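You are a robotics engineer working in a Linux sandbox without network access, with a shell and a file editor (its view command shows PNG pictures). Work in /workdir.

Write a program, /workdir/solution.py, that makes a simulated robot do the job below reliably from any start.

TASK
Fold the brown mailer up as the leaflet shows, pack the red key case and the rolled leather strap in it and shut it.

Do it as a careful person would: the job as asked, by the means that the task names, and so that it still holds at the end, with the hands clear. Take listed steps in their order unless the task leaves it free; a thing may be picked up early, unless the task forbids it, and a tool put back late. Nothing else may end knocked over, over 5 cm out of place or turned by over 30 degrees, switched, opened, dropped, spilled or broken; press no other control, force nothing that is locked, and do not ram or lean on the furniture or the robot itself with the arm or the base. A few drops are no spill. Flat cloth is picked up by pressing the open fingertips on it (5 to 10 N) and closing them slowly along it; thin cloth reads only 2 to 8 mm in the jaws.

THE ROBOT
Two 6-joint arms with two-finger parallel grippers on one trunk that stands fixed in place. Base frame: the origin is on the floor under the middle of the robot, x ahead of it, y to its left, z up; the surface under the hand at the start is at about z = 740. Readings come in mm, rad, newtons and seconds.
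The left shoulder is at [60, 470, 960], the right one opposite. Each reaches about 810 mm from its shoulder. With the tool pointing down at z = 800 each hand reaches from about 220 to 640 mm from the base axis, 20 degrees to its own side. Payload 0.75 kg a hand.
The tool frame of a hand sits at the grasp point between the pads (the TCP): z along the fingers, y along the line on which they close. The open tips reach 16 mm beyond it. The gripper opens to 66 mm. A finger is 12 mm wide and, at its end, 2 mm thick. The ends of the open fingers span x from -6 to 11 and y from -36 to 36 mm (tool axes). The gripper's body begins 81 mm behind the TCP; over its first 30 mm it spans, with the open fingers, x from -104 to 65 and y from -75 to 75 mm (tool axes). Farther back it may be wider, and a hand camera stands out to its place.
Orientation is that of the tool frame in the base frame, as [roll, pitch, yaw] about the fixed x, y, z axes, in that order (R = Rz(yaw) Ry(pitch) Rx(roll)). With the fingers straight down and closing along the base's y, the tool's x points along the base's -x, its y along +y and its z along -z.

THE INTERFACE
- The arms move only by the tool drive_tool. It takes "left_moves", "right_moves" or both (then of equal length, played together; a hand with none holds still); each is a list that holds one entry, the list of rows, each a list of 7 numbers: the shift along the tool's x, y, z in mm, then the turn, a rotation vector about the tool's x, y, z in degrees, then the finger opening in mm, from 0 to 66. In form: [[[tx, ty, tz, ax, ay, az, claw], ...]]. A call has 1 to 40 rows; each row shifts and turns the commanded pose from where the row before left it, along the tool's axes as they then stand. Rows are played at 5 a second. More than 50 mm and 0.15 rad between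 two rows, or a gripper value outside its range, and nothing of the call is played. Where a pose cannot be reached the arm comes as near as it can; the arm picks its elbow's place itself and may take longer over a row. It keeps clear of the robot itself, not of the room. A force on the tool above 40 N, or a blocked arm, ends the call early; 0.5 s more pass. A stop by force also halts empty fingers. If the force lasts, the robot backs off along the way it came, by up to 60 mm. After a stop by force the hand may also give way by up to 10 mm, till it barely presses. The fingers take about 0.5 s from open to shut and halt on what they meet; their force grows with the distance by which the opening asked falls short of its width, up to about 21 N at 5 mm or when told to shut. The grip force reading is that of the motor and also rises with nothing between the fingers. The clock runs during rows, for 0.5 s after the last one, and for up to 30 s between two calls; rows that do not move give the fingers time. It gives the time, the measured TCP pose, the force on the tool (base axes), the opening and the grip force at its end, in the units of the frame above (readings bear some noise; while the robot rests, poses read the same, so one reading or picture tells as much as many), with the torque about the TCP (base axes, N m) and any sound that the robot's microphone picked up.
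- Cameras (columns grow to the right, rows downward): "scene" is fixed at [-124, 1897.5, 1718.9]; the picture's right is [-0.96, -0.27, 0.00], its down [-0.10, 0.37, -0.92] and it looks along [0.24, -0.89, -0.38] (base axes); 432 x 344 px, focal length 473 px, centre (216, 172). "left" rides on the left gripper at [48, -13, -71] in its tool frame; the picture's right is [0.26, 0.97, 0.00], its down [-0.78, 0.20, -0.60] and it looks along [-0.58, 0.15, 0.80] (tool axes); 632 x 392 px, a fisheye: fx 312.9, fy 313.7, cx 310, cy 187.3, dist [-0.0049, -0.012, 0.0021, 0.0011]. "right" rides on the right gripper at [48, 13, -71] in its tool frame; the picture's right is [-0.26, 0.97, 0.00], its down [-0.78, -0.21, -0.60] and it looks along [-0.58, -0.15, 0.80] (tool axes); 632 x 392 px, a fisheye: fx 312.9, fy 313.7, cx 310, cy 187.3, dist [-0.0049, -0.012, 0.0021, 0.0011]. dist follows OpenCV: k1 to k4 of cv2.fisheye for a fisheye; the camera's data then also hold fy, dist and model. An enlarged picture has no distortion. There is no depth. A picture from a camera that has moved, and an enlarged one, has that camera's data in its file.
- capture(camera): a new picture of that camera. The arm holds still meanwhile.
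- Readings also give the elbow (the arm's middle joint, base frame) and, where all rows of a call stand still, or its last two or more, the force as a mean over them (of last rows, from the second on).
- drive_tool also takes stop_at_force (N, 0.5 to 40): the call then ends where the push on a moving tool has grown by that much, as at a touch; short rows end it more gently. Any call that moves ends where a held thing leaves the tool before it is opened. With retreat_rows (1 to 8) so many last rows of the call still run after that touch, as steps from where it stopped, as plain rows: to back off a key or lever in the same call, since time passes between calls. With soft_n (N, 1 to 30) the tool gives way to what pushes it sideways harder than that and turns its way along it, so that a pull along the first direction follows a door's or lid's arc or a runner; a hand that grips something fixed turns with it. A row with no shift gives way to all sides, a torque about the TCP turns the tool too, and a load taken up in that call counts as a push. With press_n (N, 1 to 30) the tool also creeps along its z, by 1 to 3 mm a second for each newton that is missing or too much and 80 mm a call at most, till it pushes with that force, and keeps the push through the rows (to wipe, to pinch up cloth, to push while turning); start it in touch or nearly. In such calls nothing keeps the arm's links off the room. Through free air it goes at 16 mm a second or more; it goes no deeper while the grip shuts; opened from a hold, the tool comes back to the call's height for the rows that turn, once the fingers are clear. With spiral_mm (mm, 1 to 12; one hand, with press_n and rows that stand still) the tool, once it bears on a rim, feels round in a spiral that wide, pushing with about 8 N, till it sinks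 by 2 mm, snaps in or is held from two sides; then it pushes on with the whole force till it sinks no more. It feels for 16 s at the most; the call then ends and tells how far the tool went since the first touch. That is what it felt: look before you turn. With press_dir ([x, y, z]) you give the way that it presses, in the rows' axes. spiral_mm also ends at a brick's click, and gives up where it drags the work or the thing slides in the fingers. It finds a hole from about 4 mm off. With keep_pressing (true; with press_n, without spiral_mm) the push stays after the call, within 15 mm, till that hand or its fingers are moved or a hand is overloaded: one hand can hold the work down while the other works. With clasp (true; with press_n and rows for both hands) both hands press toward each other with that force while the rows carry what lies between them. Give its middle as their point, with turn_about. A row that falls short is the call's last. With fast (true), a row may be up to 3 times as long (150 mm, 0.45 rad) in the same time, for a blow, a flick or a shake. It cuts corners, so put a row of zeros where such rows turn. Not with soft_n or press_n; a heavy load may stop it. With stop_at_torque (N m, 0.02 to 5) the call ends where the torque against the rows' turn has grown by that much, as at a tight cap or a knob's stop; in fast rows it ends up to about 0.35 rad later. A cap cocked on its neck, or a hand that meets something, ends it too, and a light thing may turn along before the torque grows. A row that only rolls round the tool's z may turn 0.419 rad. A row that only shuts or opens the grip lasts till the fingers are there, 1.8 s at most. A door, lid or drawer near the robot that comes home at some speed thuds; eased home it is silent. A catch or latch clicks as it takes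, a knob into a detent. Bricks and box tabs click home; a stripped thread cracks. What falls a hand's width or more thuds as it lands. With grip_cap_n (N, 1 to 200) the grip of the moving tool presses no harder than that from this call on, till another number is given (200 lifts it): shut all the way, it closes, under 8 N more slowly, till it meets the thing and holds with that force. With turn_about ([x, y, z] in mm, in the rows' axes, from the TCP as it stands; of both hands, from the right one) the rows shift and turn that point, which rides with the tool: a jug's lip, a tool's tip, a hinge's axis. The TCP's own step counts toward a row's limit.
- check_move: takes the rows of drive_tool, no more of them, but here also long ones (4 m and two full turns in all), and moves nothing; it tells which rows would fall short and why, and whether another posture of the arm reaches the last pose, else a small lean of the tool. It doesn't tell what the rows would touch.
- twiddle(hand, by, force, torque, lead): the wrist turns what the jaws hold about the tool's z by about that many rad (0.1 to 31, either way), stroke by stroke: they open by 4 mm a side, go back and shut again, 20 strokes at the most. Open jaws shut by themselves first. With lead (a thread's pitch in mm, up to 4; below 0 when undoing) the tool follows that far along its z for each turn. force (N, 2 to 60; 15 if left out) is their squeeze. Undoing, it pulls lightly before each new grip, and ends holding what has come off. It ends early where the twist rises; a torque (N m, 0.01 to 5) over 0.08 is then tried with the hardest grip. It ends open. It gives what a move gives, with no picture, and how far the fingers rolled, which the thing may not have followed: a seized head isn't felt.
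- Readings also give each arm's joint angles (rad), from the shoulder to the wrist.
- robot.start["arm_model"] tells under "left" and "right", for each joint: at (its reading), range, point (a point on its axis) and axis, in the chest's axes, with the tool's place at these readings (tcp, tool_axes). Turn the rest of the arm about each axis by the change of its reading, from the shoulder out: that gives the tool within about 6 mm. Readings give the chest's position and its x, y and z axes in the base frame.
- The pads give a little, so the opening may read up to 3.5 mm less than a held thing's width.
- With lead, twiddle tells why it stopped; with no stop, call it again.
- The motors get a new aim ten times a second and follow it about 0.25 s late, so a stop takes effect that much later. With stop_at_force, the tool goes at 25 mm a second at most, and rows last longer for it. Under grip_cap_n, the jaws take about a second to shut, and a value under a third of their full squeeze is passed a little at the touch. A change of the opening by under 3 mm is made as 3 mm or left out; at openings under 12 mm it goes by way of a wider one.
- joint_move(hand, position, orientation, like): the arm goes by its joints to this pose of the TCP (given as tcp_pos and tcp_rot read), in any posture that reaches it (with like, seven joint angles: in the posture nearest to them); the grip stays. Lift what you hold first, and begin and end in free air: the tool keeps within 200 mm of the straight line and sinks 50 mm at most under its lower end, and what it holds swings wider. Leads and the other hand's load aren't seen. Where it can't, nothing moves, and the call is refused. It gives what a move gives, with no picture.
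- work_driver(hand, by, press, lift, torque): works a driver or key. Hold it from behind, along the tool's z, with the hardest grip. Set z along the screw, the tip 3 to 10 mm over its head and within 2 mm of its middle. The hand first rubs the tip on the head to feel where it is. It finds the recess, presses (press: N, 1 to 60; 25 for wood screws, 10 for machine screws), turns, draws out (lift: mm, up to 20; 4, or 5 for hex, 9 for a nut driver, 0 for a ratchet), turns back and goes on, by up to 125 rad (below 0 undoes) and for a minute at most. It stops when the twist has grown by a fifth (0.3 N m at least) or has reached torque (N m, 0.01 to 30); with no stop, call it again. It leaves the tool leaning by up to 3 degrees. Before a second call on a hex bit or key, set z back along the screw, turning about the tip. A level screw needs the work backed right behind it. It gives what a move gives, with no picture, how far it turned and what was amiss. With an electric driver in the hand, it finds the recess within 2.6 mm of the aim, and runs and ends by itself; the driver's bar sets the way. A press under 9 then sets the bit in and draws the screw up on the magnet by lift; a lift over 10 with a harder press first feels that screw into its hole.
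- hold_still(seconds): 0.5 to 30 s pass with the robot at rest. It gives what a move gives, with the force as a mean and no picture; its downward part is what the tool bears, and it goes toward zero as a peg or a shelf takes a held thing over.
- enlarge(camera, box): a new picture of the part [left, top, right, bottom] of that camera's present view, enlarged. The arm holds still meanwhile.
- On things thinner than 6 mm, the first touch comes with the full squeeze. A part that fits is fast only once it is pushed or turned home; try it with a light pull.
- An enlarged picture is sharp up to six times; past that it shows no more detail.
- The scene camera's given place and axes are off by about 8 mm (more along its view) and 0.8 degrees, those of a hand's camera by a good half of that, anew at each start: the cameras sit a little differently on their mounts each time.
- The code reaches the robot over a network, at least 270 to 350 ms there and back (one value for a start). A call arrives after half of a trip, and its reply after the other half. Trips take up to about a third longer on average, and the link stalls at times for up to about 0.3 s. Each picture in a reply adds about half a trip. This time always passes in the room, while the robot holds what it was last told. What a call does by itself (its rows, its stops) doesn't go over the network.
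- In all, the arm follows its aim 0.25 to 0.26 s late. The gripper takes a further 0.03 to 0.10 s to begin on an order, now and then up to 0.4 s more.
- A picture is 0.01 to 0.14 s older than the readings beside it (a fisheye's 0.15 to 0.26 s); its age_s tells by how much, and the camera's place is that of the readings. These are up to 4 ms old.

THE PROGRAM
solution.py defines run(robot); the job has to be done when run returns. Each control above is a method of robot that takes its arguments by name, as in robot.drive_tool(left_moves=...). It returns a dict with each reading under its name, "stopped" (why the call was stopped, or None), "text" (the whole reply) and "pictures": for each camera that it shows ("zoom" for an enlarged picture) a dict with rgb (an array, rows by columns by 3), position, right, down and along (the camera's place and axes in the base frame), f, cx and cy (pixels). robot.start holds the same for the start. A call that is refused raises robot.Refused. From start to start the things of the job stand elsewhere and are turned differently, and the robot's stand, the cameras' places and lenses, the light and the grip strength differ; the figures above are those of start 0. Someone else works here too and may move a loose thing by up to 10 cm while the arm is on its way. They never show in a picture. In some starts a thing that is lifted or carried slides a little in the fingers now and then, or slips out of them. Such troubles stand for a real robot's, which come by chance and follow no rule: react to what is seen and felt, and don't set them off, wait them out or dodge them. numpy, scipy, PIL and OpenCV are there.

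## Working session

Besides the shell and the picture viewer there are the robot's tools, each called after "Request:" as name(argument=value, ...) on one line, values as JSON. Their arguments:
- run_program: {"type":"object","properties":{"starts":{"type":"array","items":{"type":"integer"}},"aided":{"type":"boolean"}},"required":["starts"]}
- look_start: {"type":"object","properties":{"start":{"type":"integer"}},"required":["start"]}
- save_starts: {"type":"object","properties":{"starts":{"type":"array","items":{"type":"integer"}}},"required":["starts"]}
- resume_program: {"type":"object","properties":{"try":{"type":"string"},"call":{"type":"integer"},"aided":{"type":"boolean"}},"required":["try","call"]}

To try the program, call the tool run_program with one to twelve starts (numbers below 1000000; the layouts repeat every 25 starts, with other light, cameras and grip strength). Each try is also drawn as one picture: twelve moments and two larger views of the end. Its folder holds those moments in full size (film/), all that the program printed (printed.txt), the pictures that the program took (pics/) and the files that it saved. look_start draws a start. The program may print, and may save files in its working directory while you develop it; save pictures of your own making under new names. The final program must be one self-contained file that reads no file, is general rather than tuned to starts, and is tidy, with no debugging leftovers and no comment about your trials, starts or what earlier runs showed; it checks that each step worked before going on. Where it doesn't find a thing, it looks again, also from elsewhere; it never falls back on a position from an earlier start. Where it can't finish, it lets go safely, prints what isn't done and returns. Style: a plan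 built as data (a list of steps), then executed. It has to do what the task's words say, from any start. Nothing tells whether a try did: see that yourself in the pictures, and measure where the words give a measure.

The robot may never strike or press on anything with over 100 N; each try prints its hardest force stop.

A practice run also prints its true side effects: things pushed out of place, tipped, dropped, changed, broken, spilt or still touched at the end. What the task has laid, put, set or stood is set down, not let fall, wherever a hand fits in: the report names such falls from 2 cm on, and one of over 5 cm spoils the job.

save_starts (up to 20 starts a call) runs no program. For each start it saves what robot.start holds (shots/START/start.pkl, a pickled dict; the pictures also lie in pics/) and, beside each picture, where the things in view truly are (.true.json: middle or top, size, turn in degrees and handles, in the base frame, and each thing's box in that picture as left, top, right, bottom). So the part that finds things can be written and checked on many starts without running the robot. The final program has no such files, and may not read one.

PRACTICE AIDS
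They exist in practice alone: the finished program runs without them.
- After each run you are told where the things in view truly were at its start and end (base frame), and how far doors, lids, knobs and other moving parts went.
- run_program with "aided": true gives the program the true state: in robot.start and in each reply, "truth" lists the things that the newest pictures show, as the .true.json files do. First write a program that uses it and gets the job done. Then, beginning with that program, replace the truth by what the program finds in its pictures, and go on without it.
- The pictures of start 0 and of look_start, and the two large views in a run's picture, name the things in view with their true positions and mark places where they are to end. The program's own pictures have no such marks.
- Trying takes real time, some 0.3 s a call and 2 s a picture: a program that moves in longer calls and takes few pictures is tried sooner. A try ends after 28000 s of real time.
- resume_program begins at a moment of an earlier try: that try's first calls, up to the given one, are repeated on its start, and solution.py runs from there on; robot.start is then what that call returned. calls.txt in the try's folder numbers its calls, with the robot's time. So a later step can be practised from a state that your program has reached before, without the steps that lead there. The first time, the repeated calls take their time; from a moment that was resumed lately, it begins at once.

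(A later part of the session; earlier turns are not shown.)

```bash
cd /workdir; cat moves.py
```

```text
# ---------------------------------------------------------------- the moves
# Poses are given in the mailer's frame (u towards the lid, v to the left, z up) as for the right hand, and are
# mirrored for the left one.

class Move(NamedTuple):
    """Hands going along their paths, lists of (pose, opening) that are played together."""
    paths: dict
    pace: float = 25.0             # mm a row
    kind: str = 'plain'            # a 'travel' may change the posture; 'exact' (in air) and 'firm' moves are corrected
    holds: tuple = ()              # the range in which the opening has to read at the end
    on: str = 'mailer'             # the frame that the poses are given in


class Look(NamedTuple):
    """A hand looks for its thing from one post after another; with no posts, it makes sure of it from where it is."""
    thing: Thing
    posts: tuple = ()


ONE_PLY, TWO_PLY, THREE_PLY = (1.0, 4.2), (3.0, 8.0), (7.0, 13.0)


def stop(point, R, opening=0, finger=0, on=np.eye(4)):
    """A pose and an opening that bring the middle of the jaws, or the tip of finger 1 or -1, to a point."""
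    return on @ frame(np.array(point) - finger * R[:, 1] * opening / 2, R), opening


def backed(at, distance, opening=None):
    """A stop, drawn back along the fingers."""
    return at[0] @ frame((0, 0, -distance)), at[1] if opening is None else opening


def bearing(at, depth):
    """A stop at which the hand presses down; under that load the arm gives outward from its shoulder."""
    return frame(depth * np.array([-0.3, -0.3, -1])) @ at[0], at[1]


def both(path):
    return {h: path for h in HANDS}


def grasp(stops, opening, reach, far=110):
    """Hands come along their fingers' line, and shut them on the card at their stops."""
    def paths(distance, opening, rows=1):
        return {h: [backed(at, distance, opening)] * rows for h, at in stops.items()}
    return [Move(paths(far, opening), kind='travel'),
            Move(paths(reach, opening), kind='exact'),
            Move(paths(0, opening), 12),
            Move(paths(0, 0, 4), holds=ONE_PLY)]


def release(stops, opening, far=110):
    return [Move({h: [at] + [backed(at, 0, opening)] * 3 for h, at in stops.items()}, 10),
            Move({h: [backed(at, far, opening)] for h, at in stops.items()})]


def at_goal(moves):
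    """Moves made with the mailer where the step is to take it."""
    return [move._replace(on='goal') for move in moves]


def drag_blank(ahead, aside, yaw, flat):
    """Both hands press on the flat card, either side of its middle, and take it along, farther by what they slip."""
    u, v, spin = (0, 80, -70) if flat else (-12, 112, 100)

    def tips(z, out=0, more=0):
        return {h: [stop((0, -v - out, z), aim(65, 17, spin),
                         on=frame(-0.15 * more * np.array([ahead, -SIDE[h] * aside, 0]), rz(0.35 * more * SIDE[h] * yaw))
                         @ frame((u, 0, 0), rz(SIDE[h] * yaw / 2)))] for h in HANDS}
    moves = [Move(tips(110, 50), kind='travel'), Move(tips(16), kind='exact'), Move(tips(0), 6)]
    after = [Move(tips(0, 0, 1), 8, 'firm'), Move(tips(16, 0, 1), 8), Move(tips(110, 50))]
    return moves + at_goal(after)


def lift_ear(hand, wall):
    """One hand holds the flat wall down; a pad of the other is pinned on the ear's edge and takes it up."""
    k, holder = TOWARDS[wall], OTHER[hand]

    def press(z, out=0):
        return stop((80 * k, -50 - out, z), aim(90, 24), 36)

    def pad(radius, angle, z=0):
        back = np.clip(0.5 * (55 - radius), 0, 9)
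        return stop((80 * k - back, -85 - radius * cos(angle), z + radius * sin(angle)), aim(90, 12, -90 * k), 30, -k)
    arc = [pad(r, a, 1) for r, a in ((35, 0), (35, 15), (37, 30), (41, 45), (44, 60), (45, 75), (44, 86))]
    return [Move({holder: [press(90, 20)], hand: [pad(70, 0, 90)]}, kind='travel'),
            Move({holder: [press(14)], hand: [pad(60, 0, 14)]}, kind='exact'),
            Move({holder: [press(7), bearing(press(7), 13)]}, 6),
            Move({hand: [pad(59, 0, 6)]}, kind='exact'),
            Move({hand: [pad(57, 0, -1), pad(46, 0, 0), pad(36, 0, 2)]}, 4),
            Move({hand: arc}, 8),
            Move({hand: [pad(50, 70), pad(62, 55), pad(75, 55, 40), pad(110, 20, 90)]}),
            Move({holder: [press(15), press(90, 20), press(120, 80)]})]


def wall_pinch(wall, angle, ear, height=44, out=16, slant=22):
    """The jaws on a wall's ear (or, higher up, on the lid and its wing), coming from the side."""
    k, on = TOWARDS[wall], folded({wall: angle, 'right %s ear' % wall: ear})['right %s ear' % wall]
    return stop((k * (54 + height), -85 - out, CARD / 2), aim(90 + k * slant, 90, -90 * k), on=on)


def raise_wall(wall, stands):
    """Both hands pinch the wall's ears and fold it far over, so that it springs back to about upright."""
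    def pinch(angle):
        ear = np.interp(angle, (15, 60, 90, 120, 150, 170), (43, 25, 0, -22, -36, -42))
        return wall_pinch(wall, angle, ear, np.interp(angle, (0, 90), (41, 44)), slant=np.interp(angle, (0, 60), (8, 22)))

    def sweep(start, end):
        return Move(both([pinch(a) for a in np.linspace(start, end, 6)[1:]]), 14, holds=ONE_PLY)
    after = [Move(both([pinch(90)]), 14, holds=ONE_PLY), sweep(90, 140), sweep(140, 154), sweep(154, 90)]
    after += release(both(pinch(88)), 30, 80)
    start = stands if stands > 4 else 0
    moves = grasp(both(pinch(start)), 22 + start / 3, 45, far=90) + [sweep(start, start + 12), sweep(start + 12, 90)]
    return moves + at_goal(after)


def fold_ear(hand, wall, leans):
    """The fingers hook an ear from behind, sweep it round and squeeze it against its wall."""
    k, lean = TOWARDS[wall], 3 + 44 * cos(leans)

    def jaws(behind, before, out, slack=1.0, up=0):
        behind += slack * lean
        return stop((k * (54 + (behind + before) / 2), -85 - out, 44 + up), aim(90, 70), behind - before)
    start = 18 + lean
    hook = [jaws(13, 3, 35), jaws(12, -10, 34), jaws(12, -22, 26), jaws(12, -29, 14), jaws(11, -31, 0),
            jaws(9, -29, -13, 0.8), jaws(3, -25, -24, 0.2)]
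    leave = [jaws(2, -12, -29, 0), jaws(3, -28, -22, 0.3), jaws(3, -33, -8, 0.7), jaws(4, -33, 10)]
    return [Move({hand: [jaws(18, start, 80, up=55)]}, kind='travel'),
            Move({hand: [jaws(18, start, 68)]}, kind='exact'),
            Move({hand: [jaws(18, start, 34)]}, 15),
            Move({hand: hook}, 8, 'firm'),
            Move({hand: [jaws(2, -18, -28, 0), jaws(2, -10, -30, 0)]}, 6),
            Move({hand: [jaws(-1, -1, -30, 0)] * 4}, holds=TWO_PLY),
            Move({hand: leave}, 8),
            Move({hand: [jaws(4, -33, 50), jaws(4, -33, 80, up=55)]})]


def fold_ears(hand, walls, angles):
    """One hand clamps the front wall; the other folds in the ears of these walls on its side."""
    holder = OTHER[hand]

    def clamp(u=-54, z=34):
        return stop((u, -35, z), aim(90, 30, 180))
    after = [Move({holder: [clamp(), clamp(z=31)]}, 10, 'firm')]
    for wall in walls:
        after += fold_ear(hand, wall, angles['back'] if wall == 'back' else 90)
    after += release({holder: clamp(-56)}, 34, 130)
    return grasp({holder: clamp(-57)}, 40, 50, far=100) + at_goal(after)


def lid_pinch(angle, roll=0):
    at, opening = wall_pinch('back', angle, 0, height=95, out=-22, slant=15)
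    return about((0, -88, 0), rx(roll)) @ at, opening


def shift_box(hand, leans):
    """One hand takes the mailer along by its lid."""
    after = [Move({hand: [lid_pinch(90)]}, 10, 'firm')] + release({hand: lid_pinch(88)}, 40)
    return grasp({hand: lid_pinch(leans)}, 50, 78) + at_goal(after)


def roll_side(hand, leans, curl):
    """One hand holds the lid upright; the other scoops up the side, rolls it over the ears and draws its tabs in.

    `curl` is how far the side's three creases are bent already, all together."""
    holder, upright = OTHER[hand], 90 + (90 - leans) / 7

    def pad(radius, angle, z=0):
        return stop((-33, -88.3 - radius * cos(angle), z + radius * sin(angle)), aim(90, 35, -90), 60, -1)

    def tips(out, z, tilt, opening):
        lean = np.interp(tilt, (12, 23, 30), (30, 14, 5))
        return stop((8, -out, z), rx(tilt) @ ry(-lean) @ aim(90, 0, -90), opening, 1)

    def rocked(angle, opening=0, z=26):
        return tips(85 + 0.36 * angle, z, -angle, 0)[0], opening
    moves = grasp({holder: lid_pinch(leans)}, 50, 78) + [Move({holder: [lid_pinch(upright)]}, 10, 'firm')]
    if curl < 25:
        lift = [pad(r, a, 2) for r, a in ((118, 15), (114, 30), (110, 45), (108, 60), (108, 72), (108, 85))]
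        moves += [Move({hand: [pad(150, 0, 90)]}, kind='travel'),
                  Move({holder: [lid_pinch(upright, 5)]}),
                  Move({hand: [pad(145, 0, 5)]}, kind='exact'),
                  Move({hand: [pad(121, 0, 4)]}, 8),
                  Move({hand: [pad(120, 4, 4)], holder: [lid_pinch(upright)]}, 8),
                  Move({hand: lift}, 12),
                  Move({hand: [pad(112, 65), pad(120, 45), pad(150, 30), pad(165, 30)]})]
    if curl < 125:
        moves += [Move({hand: [tips(225, 120, 40, 30)]}, kind='travel'),
                  Move({hand: [tips(215, 66, 45, 30), tips(190, 62, 50, 36)]}, kind='exact'),
                  Move({hand: [tips(154, 92, 52, 44), tips(119, 109, 48, 50), tips(90, 113, 42, 54)]}, 12),
                  Move({hand: [tips(69, 110, 36, 56), tips(52, 97, 30, 58)]}, 7)]
    else:
        moves += [Move({hand: [tips(130, 140, 40, 66)]}, kind='travel'),
                  Move({hand: [tips(115, 82, 45, 66)]}, kind='exact'),
                  Move({hand: [tips(88, 80, 45, 66), tips(48, 84, 40, 64)]}, 7)]
    tuck = [(42, 79, 23, 59), (39, 60, 12, 54), (44.5, 41, 4, 46), (54, 28, 0, 36.5), (62, 20, 0, 28.5)]
    moves += [Move({hand: [tips(*at)]}, 7) for at in tuck]
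    moves += [Move({hand: [tips(85, 23, 0, 0)] + [rocked(0)] * 3}, holds=THREE_PLY),
              Move({hand: [bearing(rocked(0), 18)]}, 5),
              Move({hand: [bearing(rocked(a), 18) for a in (15, 30, 30, 30)]}, 2.5),
              Move({hand: [bearing(rocked(30, 46, 34), 18)] * 3}),
              Move({hand: [rocked(26, 54, 30)]}, 8),
              Move({hand: [backed(rocked(26, 54, 30), 70), tips(110, 130, 0, 36)]})]
    return moves + release({holder: lid_pinch(89)}, 40)


def press_side(hand):
    """Shut fingertips press on the inner edge of a rolled side, so that its tabs go right into the floor."""
    def tips(z, out=82):
        return stop((-4, -out, z), ry(-14) @ aim(90, -7, 180))
    return [Move({hand: [tips(130, 130)]}, kind='travel'),
            Move({hand: [tips(80)]}, kind='exact'),
            Move({hand: ([tips(69)] + [bearing(tips(69), 30)] * 4) * 2}, 5),
            Move({hand: [tips(69), tips(85)]}, 8),
            Move({hand: [tips(130, 130)]})]


def jaws_on(thing, u, v, z, opening=0, tip=0):
    """The jaws across a thing whose lowest edge is at height z, and which is tipped about its length."""
    on = frame((u, v, z + thing.width / 2 * sin(tip)), rx(-tip))
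    return stop((0, 0, thing.grip), aim(0, 17, 180), opening, on=on)


def over(thing, *stops, **options):
    """A move to heights and openings over the place where a thing was found."""
    return Move({thing.hand: [jaws_on(thing, 0, 0, z, opening) for z, opening in stops]}, on=thing.name, **options)


def pick_up(thing):
    posts = [Move({thing.hand: [(frame((x, y, z), aim(azimuth, 0)), 66)]}, kind='travel', on='table')
             for x, y, z, azimuth in ((340, -330, 210, 30), (440, -380, 230, 0), (330, -440, 230, -20), (300, -260, 260, 70))]
    return [Look(thing, posts), over(thing, (70, 66), kind='travel'),
            Look(thing), over(thing, (30, 66), kind='exact'),
            Look(thing), over(thing, (0, 66), pace=10),
            over(thing, *[(0, 0)] * 4, holds=thing.holds), over(thing, (40, 0), pace=10, holds=thing.holds)]


def put_back(thing):
    return [over(thing, (90, 0), kind='travel'), over(thing, (15, 0), kind='exact'), over(thing, (0, 0), pace=4),
            over(thing, *[(0, 66)] * 4), over(thing, (90, 66))]


def put_in(thing):
    """Sets a thing down on its hand's side of the floor, tipped a little so that the finger clears the wall."""
    def at(u, v, z, opening=0, tip=12):
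        return jaws_on(thing, u, v, z, opening, tip)
    hand, u, v, loose = thing.hand, 2.5, -thing.aside, thing.width + 6
    return [Move({hand: [at(-25, -170, 90, tip=0)]}, kind='travel', holds=thing.holds),
            Move({hand: [at(-15, v, 90), at(u, v, 78)]}, 18, kind='exact', holds=thing.holds),
            Move({hand: [at(u, v, 15)]}, 12, kind='exact'),
            Move({hand: [at(u, v, CARD)]}, 4),
            Move({hand: [at(u, v, CARD, loose)] * 4}),
            Move({hand: [at(u, v, 30, loose), at(u - 8, v, 80, loose), at(-40, v - 60, 130, loose, 0)]}, 15)]


def crease_flap(hand, leans, bent):
    """One hand holds the lid; the other pinches the flap from the side and twists it over."""
    holder = OTHER[hand]

    def pinch(angle):
        on = folded({'back': 90, 'flap': angle})['flap']
        return stop((221.4 + 34, -52, CARD / 2), aim(90, 90, -90), on=on)
    moves = grasp({holder: lid_pinch(leans)}, 50, 78) + [Move({holder: [lid_pinch(90)]}, 10)]
    moves += grasp({hand: pinch(bent)}, 40, 45)
    moves += [Move({hand: [pinch(a) for a in range(15, 121, 15)]}, 14, holds=ONE_PLY),
              Move({hand: [pinch(a) for a in (105, 90, 75, 62)]}, 14)]
    return moves + release({hand: pinch(62)}, 24) + release({holder: lid_pinch(89)}, 40)


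def twist_wings(leans, bent):
    """Both hands pinch the wings, and each in turn twists its own towards the robot."""
    def pinch(angle, lid=90):
        on = folded({'back': lid, 'right wing': angle})['right wing']
        return stop((168, -77.3 - 24, CARD / 2), aim(112, 90, -90), on=on)
    moves = grasp({h: pinch(bent[h], leans) for h in HANDS}, 40, 48, far=90)
    after = [Move(both([pinch(a) for a in (0, 15, 30, 45)]), 14, holds=ONE_PLY)]
    for hand in HANDS:
        after += [Move({hand: [pinch(a) for a in (60, 75, 90, 102, 114)]}, 14, holds=ONE_PLY),
                  Move({hand: [pinch(a) for a in (100, 85, 70, 55)]}, 14)]
    after += release(both(pinch(55)), 24, 80)
    return moves + at_goal(after)


def squeeze_wings(leans):
    """Both hands sweep the wings in and squeeze them against the lid."""
    def jaws(behind, before, out):
        return stop((54 + 55 * cos(leans) + (behind + before) / 2, -77.3 - out, 120), aim(90, 80), behind - before)
    sweep = [jaws(13, -31, 24), jaws(13, -32, 12), jaws(12, -32, 0), jaws(8, -30, -12), jaws(4, -22, -20), jaws(2, -12, -23)]
    return [Move(both([jaws(13, -31, 100)]), kind='travel'),
            Move(both([jaws(13, -31, 50)]), kind='exact'),
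            Move(both(sweep), 8),
            Move(both([jaws(-1.5, -1.5, -23)] * 4), holds=TWO_PLY),
            Move(both([jaws(2, -12, -23), jaws(3, -26, -20), jaws(3, -32, -8), jaws(4, -32, 10)]), 8),
            Move(both([jaws(4, -32, 50), jaws(4, -32, 110)]))]


def tuck_flap(hand, lid):
    """One hand backs the mailer. The other bends the flap under, takes flap and lid between its fingertips and swings
    them in; then the finger on the lid presses on."""
    holder, backstop = OTHER[hand], stop((59, -15, 52), aim(112, 54))

    def tip(finger, point, opening, tilt):
        R = ry(-tilt) @ aim(90, 20 - max(0, tilt) / 4)
        return stop(np.subtract(point, 6 * R[:, 0]), R, opening, finger)

    def on(panel, u, lid, flap=0):
        return carry(folded({'back': 90, 'lid': lid, 'flap': flap})[panel], (u, 0, 0))

    def steer(lid, flap, tilt, opening=66):
        return tip(1, on('flap', 221.4 + 34, lid, flap), opening, tilt)

    def press(lid, opening, tilt):
        return tip(-1, on('lid', 221.4 - 40, lid), opening, tilt)
    start = steer(lid, 55, 6)
    under = [(4, 72), (7, 88), (9, 102), (14, 116)] if lid < 22 else [(lid + 6, 74), (lid + 6, 92), (lid, 108), (40, 122)]
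    pinch = [steer(*under[-1], 2, 50), steer(under[-1][0] / 2 + 21, 122, 2, 43), steer(42, 122, 4, 39)]
    swing = [steer(a, 122, min(a - 38, 30), 36.5) for a in (50, 58, 66, 76)]
    return [Move({hand: [backed(start, 35)], holder: [backed(backstop, 130)]}, kind='travel'),
            Move({hand: [backed(start, 10)], holder: [backed(backstop, 20)]}, kind='exact'),
            Move({holder: [backstop]}, 8),
            Move({hand: [steer(a, flap, 6) for a, flap in under]}, 6),
            Move({hand: pinch}, 6),
            Move({hand: swing[:2]}, 6),
            Move({hand: swing[2:]}, 6),
            Move({hand: [press(79, 39, 20), press(81, 45, 12)]}, 5),
            Move({hand: [press(83, 60, 4), press(88, 62, 0), press(94, 62, 0)]}, 5),
            Move({hand: [tip(-1, (-10, 0, 90), 62, 0)], holder: [backed(backstop, 20)]}, 10),
            Move({hand: [tip(-1, (-10, -60, 170), 62, 0)], holder: [backed(backstop, 130)]})]


def press_lid(hand):
    """Shut fingertips press the front of the lid down on the walls."""
    def tips(z, v=0):
        return stop((-38, v, z), aim(90, 10))
    return [Move({hand: [tips(150, -40)]}, kind='travel'),
            Move({hand: [tips(105)]}, kind='exact'),
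            Move({hand: [tips(66)] + [bearing(tips(66), 8)] * 2}, 6),
            Move({hand: [tips(66), tips(80)]}, 8),
            Move({hand: [tips(170, -60)]})]
```

```bash
cd /workdir; cat job.py main.py dev2.py
```

```text
# ---------------------------------------------------------------- the plan
# The state holds the mailer's place, the angles of its creases, the clicks heard at each side's tabs, and whether
# each thing lies inside.

class Step(NamedTuple):
    name: str
    moves: Callable                # makes the moves from the state as it is
    gives: dict                    # the ranges in which entries of the state have to lie afterwards
    goal: float = 0                # how far ahead of the robot the step takes the mailer
    needs: 'Step' = None           # what has to hold before each try
    tries: int = 3
    renews: 'Step' = None          # what is done again after a try that failed
    mishap: dict = None            # how the creases lie when a try fails


LANE = -15                         # how far to the left the mailer is worked on
ANY = (-180, 180)


def square(x):
    return Step('lay the blank square', lambda s: drag_blank(s['x'] - x, s['y'] - LANE, s['yaw'], s['back'] < 15),
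                {'x': (x - 12, x + 22), 'y': (LANE - 20, LANE + 20), 'yaw': (-7, 7)}, x, tries=5)


NEAR = Step('bring the mailer near', lambda s: shift_box('left' if s['y'] > LANE else 'right', s['back']),
            {'x': (368, 398), 'y': (LANE - 12, LANE + 18), 'yaw': (-6, 6)}, 382, tries=4)


def wall_steps(wall, x):
    ears = {hand: '%s %s ear' % (hand, wall) for hand in HANDS}
    lifts = [Step('lift the ' + ear, lambda s, hand=hand: lift_ear(hand, wall), {ear: (28, 60)}, needs=square(x), tries=5)
             for hand, ear in ears.items()]
    return lifts + [Step('raise the %s wall' % wall, lambda s: raise_wall(wall, s[wall]),
                         {wall: (66, 100), **dict.fromkeys(ears.values(), ANY)}, 432, square(x))]


def ear_step(hand):
    ears = {wall: '%s %s ear' % (hand, wall) for wall in TOWARDS}
    return Step('fold in the %s ears' % hand, lambda s: fold_ears(hand, [w for w in ears if s[ears[w]] < 80], s),
                dict.fromkeys(ears.values(), (80, 110)), 425, square(425))


def side_steps(hand):
    creases = [hand + ' ' + panel for panel in ('outer', 'top', 'inner')]
    stands = dict(zip(creases, ((83, 97), (55, 110), (60, 130))))
    sprung = dict(zip(creases, (51, 44, 67)))
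    roll = Step('roll the %s side over its ears' % hand, lambda s: roll_side(hand, s['back'], sum(s[c] for c in creases)),
                {**stands, hand + ' clicks': ANY}, needs=NEAR, tries=4, mishap=sprung)
    return [roll, Step('press the %s side home' % hand, lambda s: press_side(hand),
                       {**stands, hand + ' clicks': (2, np.inf)}, renews=roll, mishap=sprung)]


def pack_step(thing):
    return Step('pack the ' + thing.name, lambda s: pick_up(thing) + put_in(thing), {thing.name: (1, 1)}, needs=NEAR, tries=6)


WINGS = ('left wing', 'right wing')
HIDDEN, AJAR = (30, 150), {'lid': 45, 'flap': 60}
TUCK = Step('tuck in the flap', lambda s: tuck_flap('right', s['lid'] + s['back'] - 90), {'lid': (70, 98), 'flap': HIDDEN},
            tries=5, mishap=AJAR)
PLAN = [*wall_steps('back', 322), *wall_steps('front', 432),
        ear_step('right'), ear_step('left'),
        *side_steps('left'), *side_steps('right'),
        pack_step(CASE), pack_step(STRAP),
        Step('crease the flap', lambda s: crease_flap('left', s['back'], s['flap']), {'flap': (46, 78)}, needs=NEAR),
        Step('crease the wings', lambda s: twist_wings(s['back'], {h: s[h + ' wing'] for h in HANDS}),
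             dict.fromkeys(WINGS, (38, 72)), 375),
        Step('fold in the wings', lambda s: squeeze_wings(s['back']), dict.fromkeys(WINGS, (84, 108))),
        TUCK,
        Step('press the lid home', lambda s: press_lid('right'), {'lid': (87, 98), 'flap': HIDDEN}, needs=TUCK, mishap=AJAR)]


# ---------------------------------------------------------------- doing it

MIRROR = np.diag([1.0, -1, 1, 1])
WATCH_POSTS = [Move(both([(look_pose('right', np.array([-15.0, -15, 25]), distance, aim(azimuth, tilt)), 66)]),
                    kind='travel', on='expected') for distance, azimuth, tilt in ((385, 70, 28), (450, 80, 15))]


def placed(base, hand, path):
    M = MIRROR if hand == 'left' else np.eye(4)
    return [(base @ M @ T @ M, opening) for T, opening in path]


class Job:
    """Carries out steps, and keeps track of the state."""

    def __init__(self, rig):
        self.rig = rig
        self.frames = {'table': frame((0, 0, TABLE))}
        self.state = dict.fromkeys([*CREASES, 'left clicks', 'right clicks', CASE.name, STRAP.name], 0)

    def begin(self):
        box = self.frames['mailer'] = survey(self.rig)
        self.state.update(x=box[0, 3], y=box[1, 3], yaw=heading(box))

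    def meets(self, step):
        return all(low <= self.state[name] <= high for name, (low, high) in step.gives.items())

    def do(self, step):
        for attempt in range(step.tries):
            if step.needs and not self.meets(step.needs):
                self.do(step.needs)
            if step.renews and attempt:
                self.do(step.renews)
            self.frames['goal'] = frame((step.goal, LANE, TABLE))
            self.rig.clicks = 0
            try:
                self.perform(step.moves(self.state))
            except Trouble as trouble:
                print('%s: %s' % (step.name, trouble))
                self.let_go()
            self.look(step)
            if self.meets(step):
                return
        raise Trouble('cannot ' + step.name)

    def perform(self, moves):
        for k, move in enumerate(moves):
            if isinstance(move, Look):
                self.seek(*move)
                continue
            if move.kind == 'travel':
                self.rig.travel({h: self.ahead(h, moves[k:]) for h in move.paths})
            else:
                self.rig.follow({h: placed(self.frames[move.on], h, path) for h, path in move.paths.items()}, move.pace)
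            if move.kind == 'exact':
                self.rig.true_up(*move.paths)
            if move.kind == 'firm':
                self.rig.push_on(*move.paths)
            self.done(k, move)
            for hand in move.paths if move.holds else ():
                opening = self.rig.reply[hand + '_width']
                if not move.holds[0] <= opening <= move.holds[1]:
                    raise Trouble('the %s jaws read %.1f mm' % (hand, opening))

    def ahead(self, hand, moves):
        """A hand's stops up to its next travel."""
        own = [move for move in moves if isinstance(move, Move) and hand in move.paths]
        own = own[:1] + list(itertools.takewhile(lambda move: move.kind != 'travel', own[1:]))
        return [at for move in own for at in placed(self.frames[move.on], hand, move.paths[hand])]

    def look(self, step):
        """Sees from the watch posts what a step has come to."""
        before = self.state
        worked = [name for name in step.gives if name in CREASES]
        hoped = {**before, **{name: np.mean(step.gives[name]) for name in worked}}
        if step.goal:
            hoped.update(x=step.goal, y=LANE, yaw=0)
        guesses = [hoped, before] + ([{**before, **step.mishap}] if step.mishap else [])
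        shifted = [{**guess, 'x': guess['x'] + x, 'y': guess['y'] + y, 'yaw': yaw} for guess in guesses
                   for x, y, yaw in itertools.product((-50, 50), (-50, 50), (-20, 20))]
        self.frames['expected'] = frame((hoped['x'], hoped['y'], TABLE))
        for post in WATCH_POSTS:
            self.perform([post])
            views = [self.rig.picture(h) for h in HANDS]
            state = fit_mailer(views, guesses, worked) or fit_mailer(views, shifted, worked)
            self.seen(views, state)
            if state:
                break
        else:
            raise Trouble('cannot find the mailer')
        self.state, self.frames['mailer'] = state, pose_of(state)
        for name in step.gives:
            if name.endswith('clicks'):
                state[name] += self.rig.clicks
        for thing in THINGS:
            if thing.name in step.gives:
                state[thing.name] = int(any(self.inside(find_thing(view, thing, state)) for view in views))

    def inside(self, place):
        if not place:
            return False
        u, v, _ = (inv(self.frames['mailer']) @ pose_of(place))[:3, 3]
        return abs(u) < 50 and abs(v) < 80

    def seek(self, thing, posts):
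        """Finds a thing on the table and chooses the way round in which to take it, or makes sure of it."""
        for post in posts or [None]:
            self.perform([post] if post else [])
            view = self.rig.picture(thing.hand)
            place = find_thing(view, thing, self.state)
            self.seen([view], place, thing)
            if place and not self.inside(place):
                break
        else:
            raise Trouble('cannot see the %s on the table' % thing.name)
        symmetry = 45 if thing.length == thing.width else 180
        if posts:
            ways = [pose_of({**place, 'yaw': place['yaw'] + more}) for more in range(0, 360, symmetry)]
            self.frames[thing.name] = max(ways, key=lambda pose: self.ease(thing, pose))
            return
        was = self.frames[thing.name]
        turned = wrap(place['yaw'] - heading(was), 180) if symmetry == 180 else 0
        now = pose_of({**place, 'yaw': heading(was) + turned})
        if np.linalg.norm((now - was)[:3, 3]) > 15 or abs(turned) > 15:
            raise Trouble('the %s is not where it was' % thing.name)
        self.frames[thing.name] = now

    def ease(self, thing, pose):
        """How well a way of taking a thing suits the arm's joints and keeps the hand off the mailer and the stand."""
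        arm = self.rig.arms[thing.hand]
        margin = Arm.margin(arm.posture_for([T for T, _ in placed(pose, thing.hand, [jaws_on(thing, 0, 0, 0)])]))
        cramped = pose[0, 3] < 300 and pose[0, 0] > 0.55
        return min(margin, 15) / 5 + cos(heading(pose) + 45 * SIDE[thing.hand]) - 5 * cramped

    def let_go(self):
        """Puts back a thing that is held; opens the jaws a little and draws the hands back along their fingers."""
        rig = self.rig
        for _ in range(3):
            try:
                for thing in THINGS:
                    if rig.arms[thing.hand].width == 0 and thing.name in self.frames and rig.reply[thing.hand + '_width'] > 25:
                        here = rig.where(thing.hand)
                        rig.follow({thing.hand: [(frame((0, 0, max(0, TABLE + 100 - here[2, 3]))) @ here, 0)]}, 15)
                        self.perform(put_back(thing))
                here = {h: (rig.where(h), min(66, rig.reply[h + '_width'] + 32)) for h in HANDS}
                low = {h: [at] * 3 + [backed(at, 90)] for h, at in here.items() if at[0][2, 3] < TABLE + 200}
                if low:
                    rig.follow(low, 15)
                return
            except Trouble as trouble:
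                print('letting go: %s' % trouble)


def run(robot):
    job = Job(Rig(robot))
    remaining = list(PLAN)
    try:
        job.begin()
        while remaining:
            job.do(remaining[0])
            remaining.pop(0)
        print('The mailer is folded, packed and shut.')
    except Trouble as trouble:
        job.let_go()
        print('Stopped: %s. Not done: %s.' % (trouble, '; '.join(step.name for step in remaining)))
import pickle, time, os, json
np.set_printoptions(precision=1, suppress=True, linewidth=220)
def log(s): open('log.txt', 'a').write(s + '\n')
def PANEL(n):
    n = n.replace('brown mailer ', '').replace('wall top', 'top').replace(' wall', '').replace('lid wing', 'wing').replace('tuck ', '')
    return n
SHORT = lambda n: n.replace('right ', 'R').replace('left ', 'L').replace(' ear', 'E')
class Spy:
    def __init__(s, robot, n=0):
        s._r, s.n, s.start, s.Refused, s.truth = robot, n, robot.start, robot.Refused, robot.start.get('truth')
        s.pics = []
    def __getattr__(s, k):
        f = getattr(s._r, k)
        def g(**a):
            r = f(**a); s.n += 1; s.truth = r.get('truth', s.truth)
            odd = [l for l in r['text'].split('\n') if not l.startswith(('t:', 'left_', 'right_', 'chest', 'left joints', 'right joints', 'taken')) and 'times; it has' not in l and 'stops so far' not in l and l.strip()]
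            if odd: log('  TEXT %d %s' % (s.n, odd))
            return r
        return g
def tdict(rig): return {t['name']: t for t in rig.robot.truth or []}
def true_angles(rig):
    T = tdict(rig); out = {PANEL(k): t['now'] for k, t in T.items() if 'now' in t}
    B = truebox(rig)
    for wall, part in (('back', 'back ear'), ('front', 'front ear'), ('lid', 'lid wing')):
        for k, t in T.items():
            if k.endswith(part) and B is not None and wall not in out and (wall != 'lid' or 'back' in out):
                ax = B[:3, :3].T @ np.array(t['axis']) * (1 if 'left' in k else -1)
                out[wall] = np.degrees(np.arctan2(ax[2] * (-1 if wall == 'front' else 1), ax[0])) % 360
                out[wall] = wrap(out[wall] - (out['back'] if wall == 'lid' else 0))
    return out
def truebox(rig):
    m = tdict(rig).get('brown mailer')
    return frame([*m['centre'][:2], 740], rz(wrap(m['yaw'] + 90))) if m else None
NAMES = {'key case': 'red key case', 'leather strap': 'rolled leather strap'}
def pack(view):
    d = {k: v for k, v in view.lens.items() if k != 'rgb'}
    d['png'] = cv2.imencode('.png', view.lens['rgb'])[1].tobytes(); d['arm'] = dict(view.arm.__dict__)
    return d
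def unpack(d):
    arm = Arm.__new__(Arm); arm.__dict__.update(d['arm'])
    p = dict(d); p['rgb'] = cv2.imdecode(np.frombuffer(d['png'], np.uint8), 1)
    return View(p, arm)
class Logged(Job):
    """logs the truth at every move, saves states and pictures"""
    name = ''; G = np.eye(4)
    def __init__(s, rig): Job.__init__(s, rig); s.last = {}; s.index = 0
    def changed(s, k, x, tol=1.2):
        c = np.abs(x - s.last.get(k, 0)).max() > tol
        if c: s.last[k] = x
        return c
    def tell(s, tag, hands=()):
        rig = s.rig; T = tdict(rig); m = T.get('brown mailer'); box = s.frames.get('mailer', np.eye(4))
        o = '[%d %.0fs] %s ' % (rig.robot.n, rig.reply['t'], tag)
        if m and s.changed('box', np.r_[m['centre'], m['yaw'], m['tilt']], 0.5): o += 'box(%d %d %d)y%dt%d ' % (m['centre'][0], m['centre'][1], m['centre'][2] - 741, m['yaw'] + 90, m['tilt'])
        o += ' '.join('%s=%d' % (SHORT(k), round(a)) for k, a in sorted(true_angles(rig).items()) if s.changed(k, a))
        o += ''.join(' %s(%d %d %d)y%dt%d' % (k[-5:].strip(), *(np.array(T[k]['centre']) - (0, 0, 740)), T[k]['yaw'], T[k]['tilt']) for k in NAMES.values() if k in T and s.changed(k, np.r_[T[k]['centre'], T[k]['yaw'], T[k]['tilt']]))
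        A = true_angles(rig)
        for h in hands:
            if A.get(h + ' inner', 0) > 90 and rig.reply[h + '_width'] < 40 and s.index < 12 and ('left' if s.index < 10 else 'right') == h: o += ' {%.1f %.1f %.1f}' % (A.get(h + ' outer', 0), A.get(h + ' top', 0), A[h + ' inner'] + A.get(h + ' top', 0))
        I = lambda v: ' '.join('%d' % round(x) for x in v)
        for h in hands:
            W = rig.where(h); g = rig.arms[h].goal; B = inv(box)
            if getattr(s, 'fine', 0): o += ' r(%s)' % I(B[:3, :3] @ turn_of(W[:3, :3] @ g[:3, :3].T))
            o += ' |%s e(%s) F(%s) w%s' % (h[0], I(B[:3, :3] @ (W - g)[:3, 3]), I(B[:3, :3] @ rig.reply[h + '_ft_force']), rig.reply[h + '_width'])
        log(o)
    def done(s, k, move):
        s.tell('%s %d%s' % (s.name, k, move.kind[0]), list(move.paths))
    def keep(s, tag, views):
        pickle.dump(dict(tag=tag, index=s.index, views=[pack(v) for v in views], truth=s.rig.robot.truth, G=s.G, frames=dict(s.frames), measures=dict(s.state)),
                    open('ds_%03d.pkl' % s.rig.robot.n, 'wb'))
    def save(s):
        rig = s.rig
        d = dict(arms={h: dict(a.__dict__) for h, a in rig.arms.items()}, n=rig.robot.n, clicks=rig.clicks, reply={k: v for k, v in rig.reply.items() if k != 'pictures'},
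                 job={k: v for k, v in s.__dict__.items() if k != 'rig'}, truth=rig.robot.truth)
        pickle.dump(d, open('st_%d.pkl' % rig.robot.n, 'wb'))
    def do(s, step):
        old = s.name; s.name = ('q%d' if 'square' in step.name or 'near' in step.name else 's%d') % s.index; s.save(); log('== %d %s (call %d)' % (s.index, step.name, s.rig.robot.n))
        Job.do(s, step); s.name = old
    def let_go(s):
        log('  LET GO'); print('  let go at', s.name, s.rig.robot.n); Job.let_go(s); s.tell('let go')
def load(cls, robot, path):
    d = pickle.load(open('/workdir/runs/' + path, 'rb'))
    rig = Rig.__new__(Rig); rig.robot = Spy(robot, d['n']); rig.reply = d['reply']; rig.arms = {}; rig.clicks = 0; rig.robot.truth = d['truth']
    for h in HANDS:
        rig.arms[h] = Arm.__new__(Arm); rig.arms[h].__dict__.update(d['arms'][h])
    rig.accepted = {h: a.told for h, a in rig.arms.items()}
    job = cls(rig); job.__dict__.update(d['job'])
    if 'measures' in d['job']: job.state = {**Job(rig).state, **job.measures, 'key case': 0, 'leather strap': 0}; job.frames['table'] = frame((0, 0, TABLE))
    return job
class Aided(Logged):
    def seen(s, views, state, thing=None):
        s.keep(thing.name if thing else 'look', views)
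        if thing:
            t = tdict(s.rig).get(NAMES[thing.name])
            log('  SEEK %s %s true %s' % (thing.name, state and {k: round(v) for k, v in state.items()}, t and (carry(s.G, t['centre']), t['yaw']))); return
        s.tell('look'); B = truebox(s.rig); A = true_angles(s.rig)
        o = '  SEE cover %.3f ' % fit_mailer.cover
        if state:
            o += '(%.0f %.0f %.1f) ' % tuple(state[k] for k in PLACE)
            if B is not None: B = s.G @ B; o += 'e(%.1f %.1f %.1f) ' % (state['x'] - B[0, 3], state['y'] - B[1, 3], state['yaw'] - heading(B))
            o += ' '.join('%s %d/%s' % (SHORT(k), round(state[k]), round(A[k]) if k in A else '?') for k in CREASES if (abs(state[k] - A[k]) > 6 if k in A else False) or abs(state[k] - s.state[k]) > 3)
        log(o)
    def look(s, step):
        Job.look(s, step); s.save()
        bad = {k: round(s.state[k]) for k, (a, b) in step.gives.items() if not a <= s.state[k] <= b}
        if bad: print('  after', s.name, bad); log('  BAD %s' % bad)
    def begin(s):
        Job.begin(s); box = s.frames['mailer']
        s.keep('survey', [v for v, _ in survey.info[1]])
        B = truebox(s.rig)
        if B is not None: s.G = frame(box[:3, 3] - B[:3, 3]); log('gauge %s yaw %.1f' % (s.G[:3, 3], heading(box) - heading(B)))
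        log('survey %s %.1f misfit %.2f n %d' % (box[:3, 3], heading(box), survey.info[0], len(survey.info[1]))); s.tell('survey')
def go(job, first=0, last=99):
    try:
        for job.index in range(first, min(last + 1, len(PLAN))): job.do(PLAN[job.index])
        print('all done', round(job.rig.reply['t']))
    except Trouble as e:
        job.let_go(); print('GAVE UP at', job.index, e); log('GAVE UP %s' % e)
    job.save()
```

```bash
cd /workdir; cat model.py see.py; cat lq.sh; cat kin.py; cat k8.py
```

```text
# ---------------------------------------------------------------- the mailer

def mirrored(outline):
    return outline + [(u, -v) for u, v in outline[::-1]]


def blank():
    """The panels of the flat blank: parent, a point of the crease, the way outward from it, and the outline (u, v)."""
    panels = {'floor': (None, (0, 0), (1, 0), mirrored([(-54, 88.3), (54, 88.3)])),
              'front': ('floor', (-54, 0), (-1, 0), mirrored([(-106, 0.1), (-109.2, 7.8), (-117, 11), (-117, 86), (-54, 86)])),
              'back': ('floor', (54, 0), (1, 0), mirrored([(54, 86), (117.1, 86)])),
              'lid': ('back', (117.1, 0), (1, 0), mirrored([(117.1, 78), (222.5, 78)])),
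              'flap': ('lid', (221.4, 0), (1, 0), mirrored([(221.4, 72.5), (259, 72.5), (266.7, 71), (273.1, 66.6),
                                                          (277.5, 60.2), (279, 52.5)]))}
    ear = [(57.5, 85), (57.5, 131), (61, 135), (99.5, 135), (113, 110), (115.5, 85)]
    halves = {'front ear': ('front', 85, [(-u, v) for u, v in ear]),
              'back ear': ('back', 85, ear),
              'wing': ('lid', 77.3, [(119.5, 77.3), (123, 92), (126, 98), (137, 112), (150, 123), (165, 131.5),
                                     (197, 131.5), (215.5, 77.3)]),
              'outer': ('floor', 88.3, [(-55.3, 88.3), (-55.3, 152.5), (55.3, 152.5), (55.3, 88.3)]),
              'top': ('outer', 151.3, [(-51, 151.3), (-51, 158.1), (51, 158.1), (51, 151.3)]),
              'inner': ('top', 158.1, [(-51, 158.1), (-48.5, 219.8), (48.5, 219.8), (51, 158.1)])}
    for hand, s in SIDE.items():
        for name, (parent, crease, outline) in halves.items():
            parent = hand + ' ' + parent if parent in halves else parent
            panels[hand + ' ' + name] = (parent, (0, s * crease), (0, s), [(u, s * v) for u, v in outline])
    return panels


PANELS = blank()
CREASES = tuple(PANELS)[1:]        # each is named after the panel that it carries
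CARD = 3.0                         # the card's thickness
TOWARDS = {'back': 1, 'front': -1}


def folded(angles):
    """Where each panel of the flat blank goes, in the mailer's frame, at these crease angles."""
    moved = {'floor': np.eye(4)}
    for name, (parent, crease, outward, _) in list(PANELS.items())[1:]:
        angle = angles.get(name, 0)
        moved[name] = moved[parent] @ about((*crease, CARD / 2), ry(-outward[0] * angle) if outward[0] else rx(outward[1] * angle))
    return moved


class Thing(NamedTuple):
    name: str
    hand: str
    length: float
    width: float
    height: float
    corner: float                  # the radius of its corners
    coloured: float                # how far down from its top it has its colour
    redness: tuple                 # the range of (red - green) / red
    grip: float                    # how far above its underside the fingertips take it
    aside: float                   # how far to its hand's side it is to lie in the mailer

    @property
    def holds(self):
        """The range in which the opening reads while the jaws hold it."""
        return self.width - 6, self.width + 4


CASE = Thing('key case', 'right', 85, 46, 16, 5, 15, (0.4, 1.1), 6, 37)
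STRAP = Thing('leather strap', 'left', 54, 54, 22, 27, 3, (0.17, 0.5), 8, 32)
THINGS = (CASE, STRAP)

# ---------------------------------------------------------------- fitting shapes to pictures

class Solid:
    """An upright convex prism, as the planes that bound it."""

    def __init__(self, outline, height):
        corners = cv2.convexHull(np.float32(outline))[:, 0].astype(float)
        sides = (np.roll(corners, -1, 0) - corners) @ [[0, -1], [1, 0]]
        self.normals = np.vstack([np.c_[sides, np.zeros(len(sides))], [[0, 0, 1], [0, 0, -1]]])
        self.offsets = np.r_[(sides * corners).sum(1), height, 0]
        middle, radius = cv2.minEnclosingCircle(np.float32(corners))
        self.middle, self.radius = np.array([*middle, height / 2]), np.hypot(radius, height / 2)

    def hits(self, T, rays):
        """Which rays from the origin meet the solid at pose T, and how far out."""
        middle = carry(T, self.middle)
        near = np.flatnonzero(np.float32(middle) @ rays > np.sqrt(max(0, middle @ middle - self.radius ** 2)))
        normals = self.normals @ T[:3, :3].T
        along = np.float32(normals) @ rays.take(near, 1) + np.float32(1e-9)
        depth = np.float32(self.offsets + normals @ T[:3, 3])[:, None] / along
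        enter = (depth * (along < 0)).max(0)
        hit = enter < np.where(along > 0, depth, np.inf).min(0)
        return near[hit], enter[hit]


class Sight:
    """Every so many pixels of a view, with how well each has the colour that is sought (-1 to 1)."""

    def __init__(self, view, colour, stride):
        colour = colour[::stride, ::stride]
        seen = ~np.isnan(colour)
        self.eye, self.stride = inv(view.pose()), stride
        self.rays = view.rays[::stride, ::stride][seen].T.copy()
        self.colour = colour[seen].astype(float)
        number = np.where(colour > 0, np.cumsum(seen).reshape(seen.shape) - 1, -1)
        pairs = np.hstack([[number[1:].ravel(), number[:-1].ravel()], [number[:, 1:].ravel(), number[:, :-1].ravel()]])
        self.pairs = pairs[:, pairs.min(0) >= 0]
        shade = np.log(view.light[::stride, ::stride][seen])[self.pairs]
        self.edges = np.minimum(abs(shade[0] - shade[1]), 0.25) / 0.25 - 0.3
        self.hits = functools.lru_cache(64)(self.cast)

    def cast(self, solid, pose):
        return solid.hits(self.eye @ np.frombuffer(pose).reshape(4, 4), self.rays)

    def owners(self, parts):
        """For each pixel the number of the (solid, pose) that it shows, or 0."""
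        nearest, owner = np.full(len(self.colour), np.inf, np.float32), np.zeros(len(self.colour), int)
        for k, (solid, T) in enumerate(parts, 1):
            pixels, depth = self.hits(solid, T.tobytes())
            nearer = depth < nearest[pixels]
            nearest[pixels[nearer]], owner[pixels[nearer]] = depth[nearer], k
        return owner

    def score(self, parts):
        """High where the parts cover the colour and nothing else, and the shade changes from one to the next."""
        owner = self.owners(parts)
        a, b = owner[self.pairs]
        return self.stride ** 2 * (self.colour @ (owner > 0) + 1.5 * self.edges @ ((a != b) & (a * b > 0)))

    def cover(self, parts):
        """The share of the parts' pixels that have the colour."""
        colour = self.colour[self.owners(parts) > 0]
        return (colour > 0).sum() / (len(colour) + 5)


def climb(score, state, names, steps):
    """Changes the named entries of a state by ever smaller steps, as long as the score gains."""
    best = score(state)
    for step in steps:
        for _ in range(12):
            start = state
            for name, sign in itertools.product(names, (1, -1)):
                trial = {**state, name: state[name] + sign * step * UNITS.get(name, 2)}
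                if (value := score(trial)) > best:
                    state, best = trial, value
            if state is start:
                break
            trial = {name: 2 * state[name] - start[name] for name in state}
            if (value := score(trial)) > best:
                state, best = trial, value
    return state


UNITS = {'x': 1, 'y': 1, 'yaw': 0.5, 'back': 0.5, 'lid': 0.7, 'front': 1, 'left outer': 1, 'right outer': 1}
PLACE = ('x', 'y', 'yaw')
SOLIDS = {name: Solid(panel[3], CARD) for name, panel in PANELS.items()}


def pose_of(state, z=TABLE):
    return frame((state['x'], state['y'], z), rz(state['yaw']))


def mailer_parts(state):
    pose = pose_of(state)
    return [(SOLIDS[name], pose @ T) for name, T in folded(state).items()]


def fit_mailer(views, guesses, worked):
    """The mailer's place and crease angles, from guesses at them and the names of the creases that were worked on;
    None if what fits best is not card all over."""
    def scorer(stride, guess):
        def score(state):
            parts = mailer_parts(state)
            return sum(sight.score(parts) for sight in sights[stride]) - sum(abs(state[c] - guess[c]) for c in CREASES)
        return score
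    sights = {stride: [Sight(view, view.card, stride) for view in views] for stride in (2, 5)}
    found = []
    for guess in guesses:
        score = scorer(5, guess)
        state = climb(score, guess, PLACE, (16, 6))
        state = climb(score, state, (*PLACE, *worked), (6, 2))
        for name in worked:
            state = max([state] + [{**state, name: angle} for angle in range(0, 121, 8)], key=score)
        found.append((score(state), state, guess))
    _, state, guess = max(found, key=lambda f: f[0])
    standing = [wall for wall in TOWARDS if state[wall] > 20 and wall not in worked]
    state = climb(scorer(2, guess), state, (*PLACE, *worked, *standing), (2, 1, 0.4))
    cover = min(sight.cover(mailer_parts(state)) for sight in sights[2])
    fit_mailer.cover = cover
    return state if cover > 0.9 else None


def find_thing(view, thing, mailer):
    """Where a thing lies on the table or on the mailer's floor, as x, y and yaw; None if the view doesn't show it."""
    panel = np.uint8(Sight(view, view.light, 1).owners(mailer_parts(mailer))).reshape(view.light.shape)
    panel = cv2.dilate(panel, np.ones((5, 5)))
    red, green, _ = np.moveaxis(cv2.GaussianBlur(view.rgb, (0, 0), 1.2), -1, 0)
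    redness, (low, high) = (red - green) / (red + 3), thing.redness
    colour = np.minimum(redness - low - 0.11 * (panel == 1), high - redness) / 0.05
    colour = np.where(view.hidden | (panel > 1), np.nan, np.clip(np.minimum(colour, (150 - view.light) / 20), -1, 1))
    ground = view.ground(TABLE + thing.height)
    area = abs(np.cross(*np.gradient(ground, axis=(0, 1)))[..., 2]) * on_table(ground)
    blobs = cv2.connectedComponents(cv2.morphologyEx(np.uint8(colour > 0), cv2.MORPH_OPEN, np.ones((5, 5))))[1]
    sizes = np.bincount(blobs.ravel(), (area * (blobs > 0)).ravel())
    if sizes.max() < 0.25 * thing.length * thing.width:
        return None
    x, y, _ = np.average(ground, (0, 1), (area * (blobs == sizes.argmax()))[..., None] * np.ones(3))
    sight = Sight(view, colour, 1)
    solid = Solid([(np.sign(cos(a)) * (thing.length / 2 - thing.corner) + thing.corner * cos(a),
                    np.sign(sin(a)) * (thing.width / 2 - thing.corner) + thing.corner * sin(a))
                   for a in range(9, 360, 18)], thing.coloured)

    def parts(state):
        return [(solid, pose_of(state, TABLE + thing.height - thing.coloured))]

    def score(state):
        return sight.score(parts(state))
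    state = max(({'x': x, 'y': y, 'yaw': yaw} for yaw in range(0, 180, 10)), key=score)
    state = climb(score, state, PLACE, (4, 2, 1, 0.4))
    find_thing.cover = (sight.cover(parts(state)), sizes.max() / thing.length / thing.width)
    return state if sight.cover(parts(state)) > 0.5 else None
#!/bin/bash
# lq.sh run pattern n : terse log
grep -E "$2" /workdir/runs/$1/log.txt | sed -E 's/^\[([0-9]+) [0-9]+s\]/\1/; s/ (case|strap)\([^)]*\)y-?[0-9]+t[0-9]+//g; s/; the commanded pose.*//; s/ F\([^)]*\)//g' | cut -c1-150 | head -${3:-60}
"""dry kinematic check of move lists: least joint margin and least wrist pitch per step"""
import pickle
exec(open('/workdir/core.py').read()); exec(open('/workdir/model.py').read()); exec(open('/workdir/vis.py').read()); exec(open('/workdir/see.py').read()); exec(open('/workdir/moves.py').read()); exec(open('/workdir/job.py').read())
np.set_printoptions(precision=1, suppress=True, linewidth=220)
START = pickle.load(open('/workdir/shots/13/start.pkl', 'rb'))
class Fake:
    start=START
class Dry(Rig):
    def play(s, stops, rest):
        for h,way in stops.items():
            a=s.arms[h]
            for q,w in way:
                s.rec.append((s.k,h,s.kind,Arm.margin(q),abs(q[4]),np.abs(q-a.joints).max(),q)); a.joints=q; a.width=w
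            a.goal=frame(a.shift)@a.place(a.joints+a.offsets)
    def true_up(s,*h): pass
    def push_on(s,*h): pass
    def go_by_joints(s,h,q): s.arms[h].joints=q
class DryDoer(Job):
    def done(s,k,move): pass
def dry(moves,box,goal=None,frames={},offs=0,rng=None):
    rig=Dry(Fake); D=DryDoer(rig); D.frames={'mailer':box,'expected':frame(box[:3,3]),'table':frame((0,0,740)),'goal':box if goal is None else goal,**frames}; rig.rec=[]; rig.k=-1; rig.kind='travel'
    if offs:
        for a in rig.arms.values(): a.offsets=rng.normal(size=6)*[.5,.5,.5,2.5,2.5,2.5]
    D.perform([WATCH_POSTS[0]]); rig.rec=[]
    for k,m in enumerate(moves):
        if not isinstance(m,Move): continue
        rig.k=k; rig.kind=m.kind
        if m.kind=='travel': rig.travel({h:D.ahead(h,moves[k:]) for h in m.paths})
        else: rig.follow({h:placed(D.frames[m.on],h,p) for h,p in m.paths.items()},m.pace)
    R=rig.rec; W=[r for r in R if r[2]!='travel']
    a=min(R,key=lambda r:r[3]); b=min(W,key=lambda r:r[4]); c=max(W,key=lambda r:r[5])
    return 'margin %d@%d%s%s pitch %d@%d%s step %d@%d%s'%(a[3],a[0],a[1][0],a[6].round().astype(int) if a[3]<8 else '',b[4],b[0],b[1][0],c[5],c[0],c[1][0]), R
exec(open('kin.py').read())
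F=lambda x,y=-15,a=0: frame((x,y,740),rz(a))
S=dict.fromkeys(CREASES,0); S.update(x=382,y=-15,yaw=0,back=80)
for k,st in enumerate(PLAN):
    x={0:322,1:322,2:322}.get(k,432 if k<6 else 425 if k<8 else 382)
    s={**S,'back':0 if k<3 else 80}
    print(k,st.name,dry(st.moves(s),F(x),F(st.goal or x),frames={'key case':F(360,-400,30),'leather strap':F(370,283,-60)})[0])
for w,x in (('back',380),('back',325),('front',432)):
    print(w,[dry(raise_wall(w,a),F(x),F(432))[0].split(' pitch')[0] for a in (10,30,50,64)])
print([dry(crease_flap('left',88,a),F(382))[0].split(' pitch')[0] for a in (20,45)],[dry(twist_wings(88,dict(left=a,right=b)),F(382))[0].split(' pitch')[0] for a,b in ((55,0),(20,55))])
```

```bash
cd /workdir; grep -n "== 8\|== 9\|== 10" runs/069_start29/log.txt runs/069_start26/log.txt; ./lq.sh 069_start29 's8 (1[89]|2[0-9])|BAD|== [89]' 60
```

```text
runs/069_start29/log.txt:148:== 8 roll the left side over its ears (call 206)
runs/069_start29/log.txt:149:== 8 bring the mailer near (call 206)
runs/069_start26/log.txt:148:== 8 roll the left side over its ears (call 204)
runs/069_start26/log.txt:149:== 8 bring the mailer near (call 204)
== 8 roll the left side over its ears (call 206)
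== 8 bring the mailer near (call 206)
239 s8 18p box(392 -26 2)y-1t1 Linner=48 Ltop=79 |l e(2 -2 3) w46.0
240 s8 19p box(391 -28 3)y-1t1 Linner=70 Ltop=77 |l e(0 -3 2) w36.4
241 s8 20p box(392 -26 3)y-1t2 back=90 LbackE=91 LfrontE=89 Linner=86 Louter=89 Ltop=75 |l e(0 -1 0) w28.1
242 s8 21p box(390 -23 4)y-1t1 LbackE=90 Linner=112 Louter=90 Ltop=68 {90.1 68.4 180.0} |l e(-2 2 -4) w8.2
243 s8 22p box(390 -25 3)y-1t2  {90.2 67.9 180.0} |l e(4 -5 11) w8.2
244 s8 23p box(392 -26 3)y1t2 front=82 Linner=106 Ltop=74 lid=1 {90.4 73.7 180.1} |l e(3 -10 11) w26.2
245 s8 24p box(387 -22 2)y0t2 back=87 front=81 Linner=109 Ltop=64 lid=3 |l e(1 -5 4) w46.5
246 s8 25p box(386 -22 5)y-1t0 Linner=103 |l e(-3 -1 -5) w53.7
247 s8 26p box(388 -19 5)y-1t3 front=78 LfrontE=87 Linner=64 Louter=52 Ltop=43 |l e(-1 1 -2) w35.5
248 s8 27p box(389 -21 0)y-1t0 back=78 front=80 lid=1 |r e(3 -1 0) w39.9
249 s8 28p  |r e(2 -2 -1) w39.9
  BAD {'left outer': 51, 'left top': 9}
271 s8 18p box(388 -18 4)y-1t2 back=88 front=79 LfrontE=86 Linner=67 Louter=52 Ltop=43 |l e(-2 0 -1) w35.9
272 s8 19p box(387 -19 0)y-1t0 back=78 front=80 lid=1 |r e(2 -2 -1) w39.9
273 s8 20p  |r e(2 -2 -1) w39.9
  BAD {'left outer': 53, 'left top': 40}
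297 s8 18p front=80 LfrontE=86 Linner=69 Louter=52 Ltop=43 lid=2 |l e(1 2 0) w35.5
298 s8 19p box(383 -15 0)y-1t0 back=78 |r e(2 -1 0) w39.9
299 s8 20p  |r e(2 -1 -1) w39.9
  BAD {'left outer': 53, 'left top': 41}
323 s8 18p box(379 -12 3)y-1t2 back=88 front=80 LfrontE=85 Linner=69 Louter=52 Ltop=43 lid=3 |l e(1 2 1) w36.4
324 s8 19p box(379 -12 0)y-1t0 back=78 lid=1 |r e(3 0 -1) w39.9
325 s8 20p  |r e(2 0 -1) w39.9
  BAD {'left outer': 53, 'left top': 42}
```

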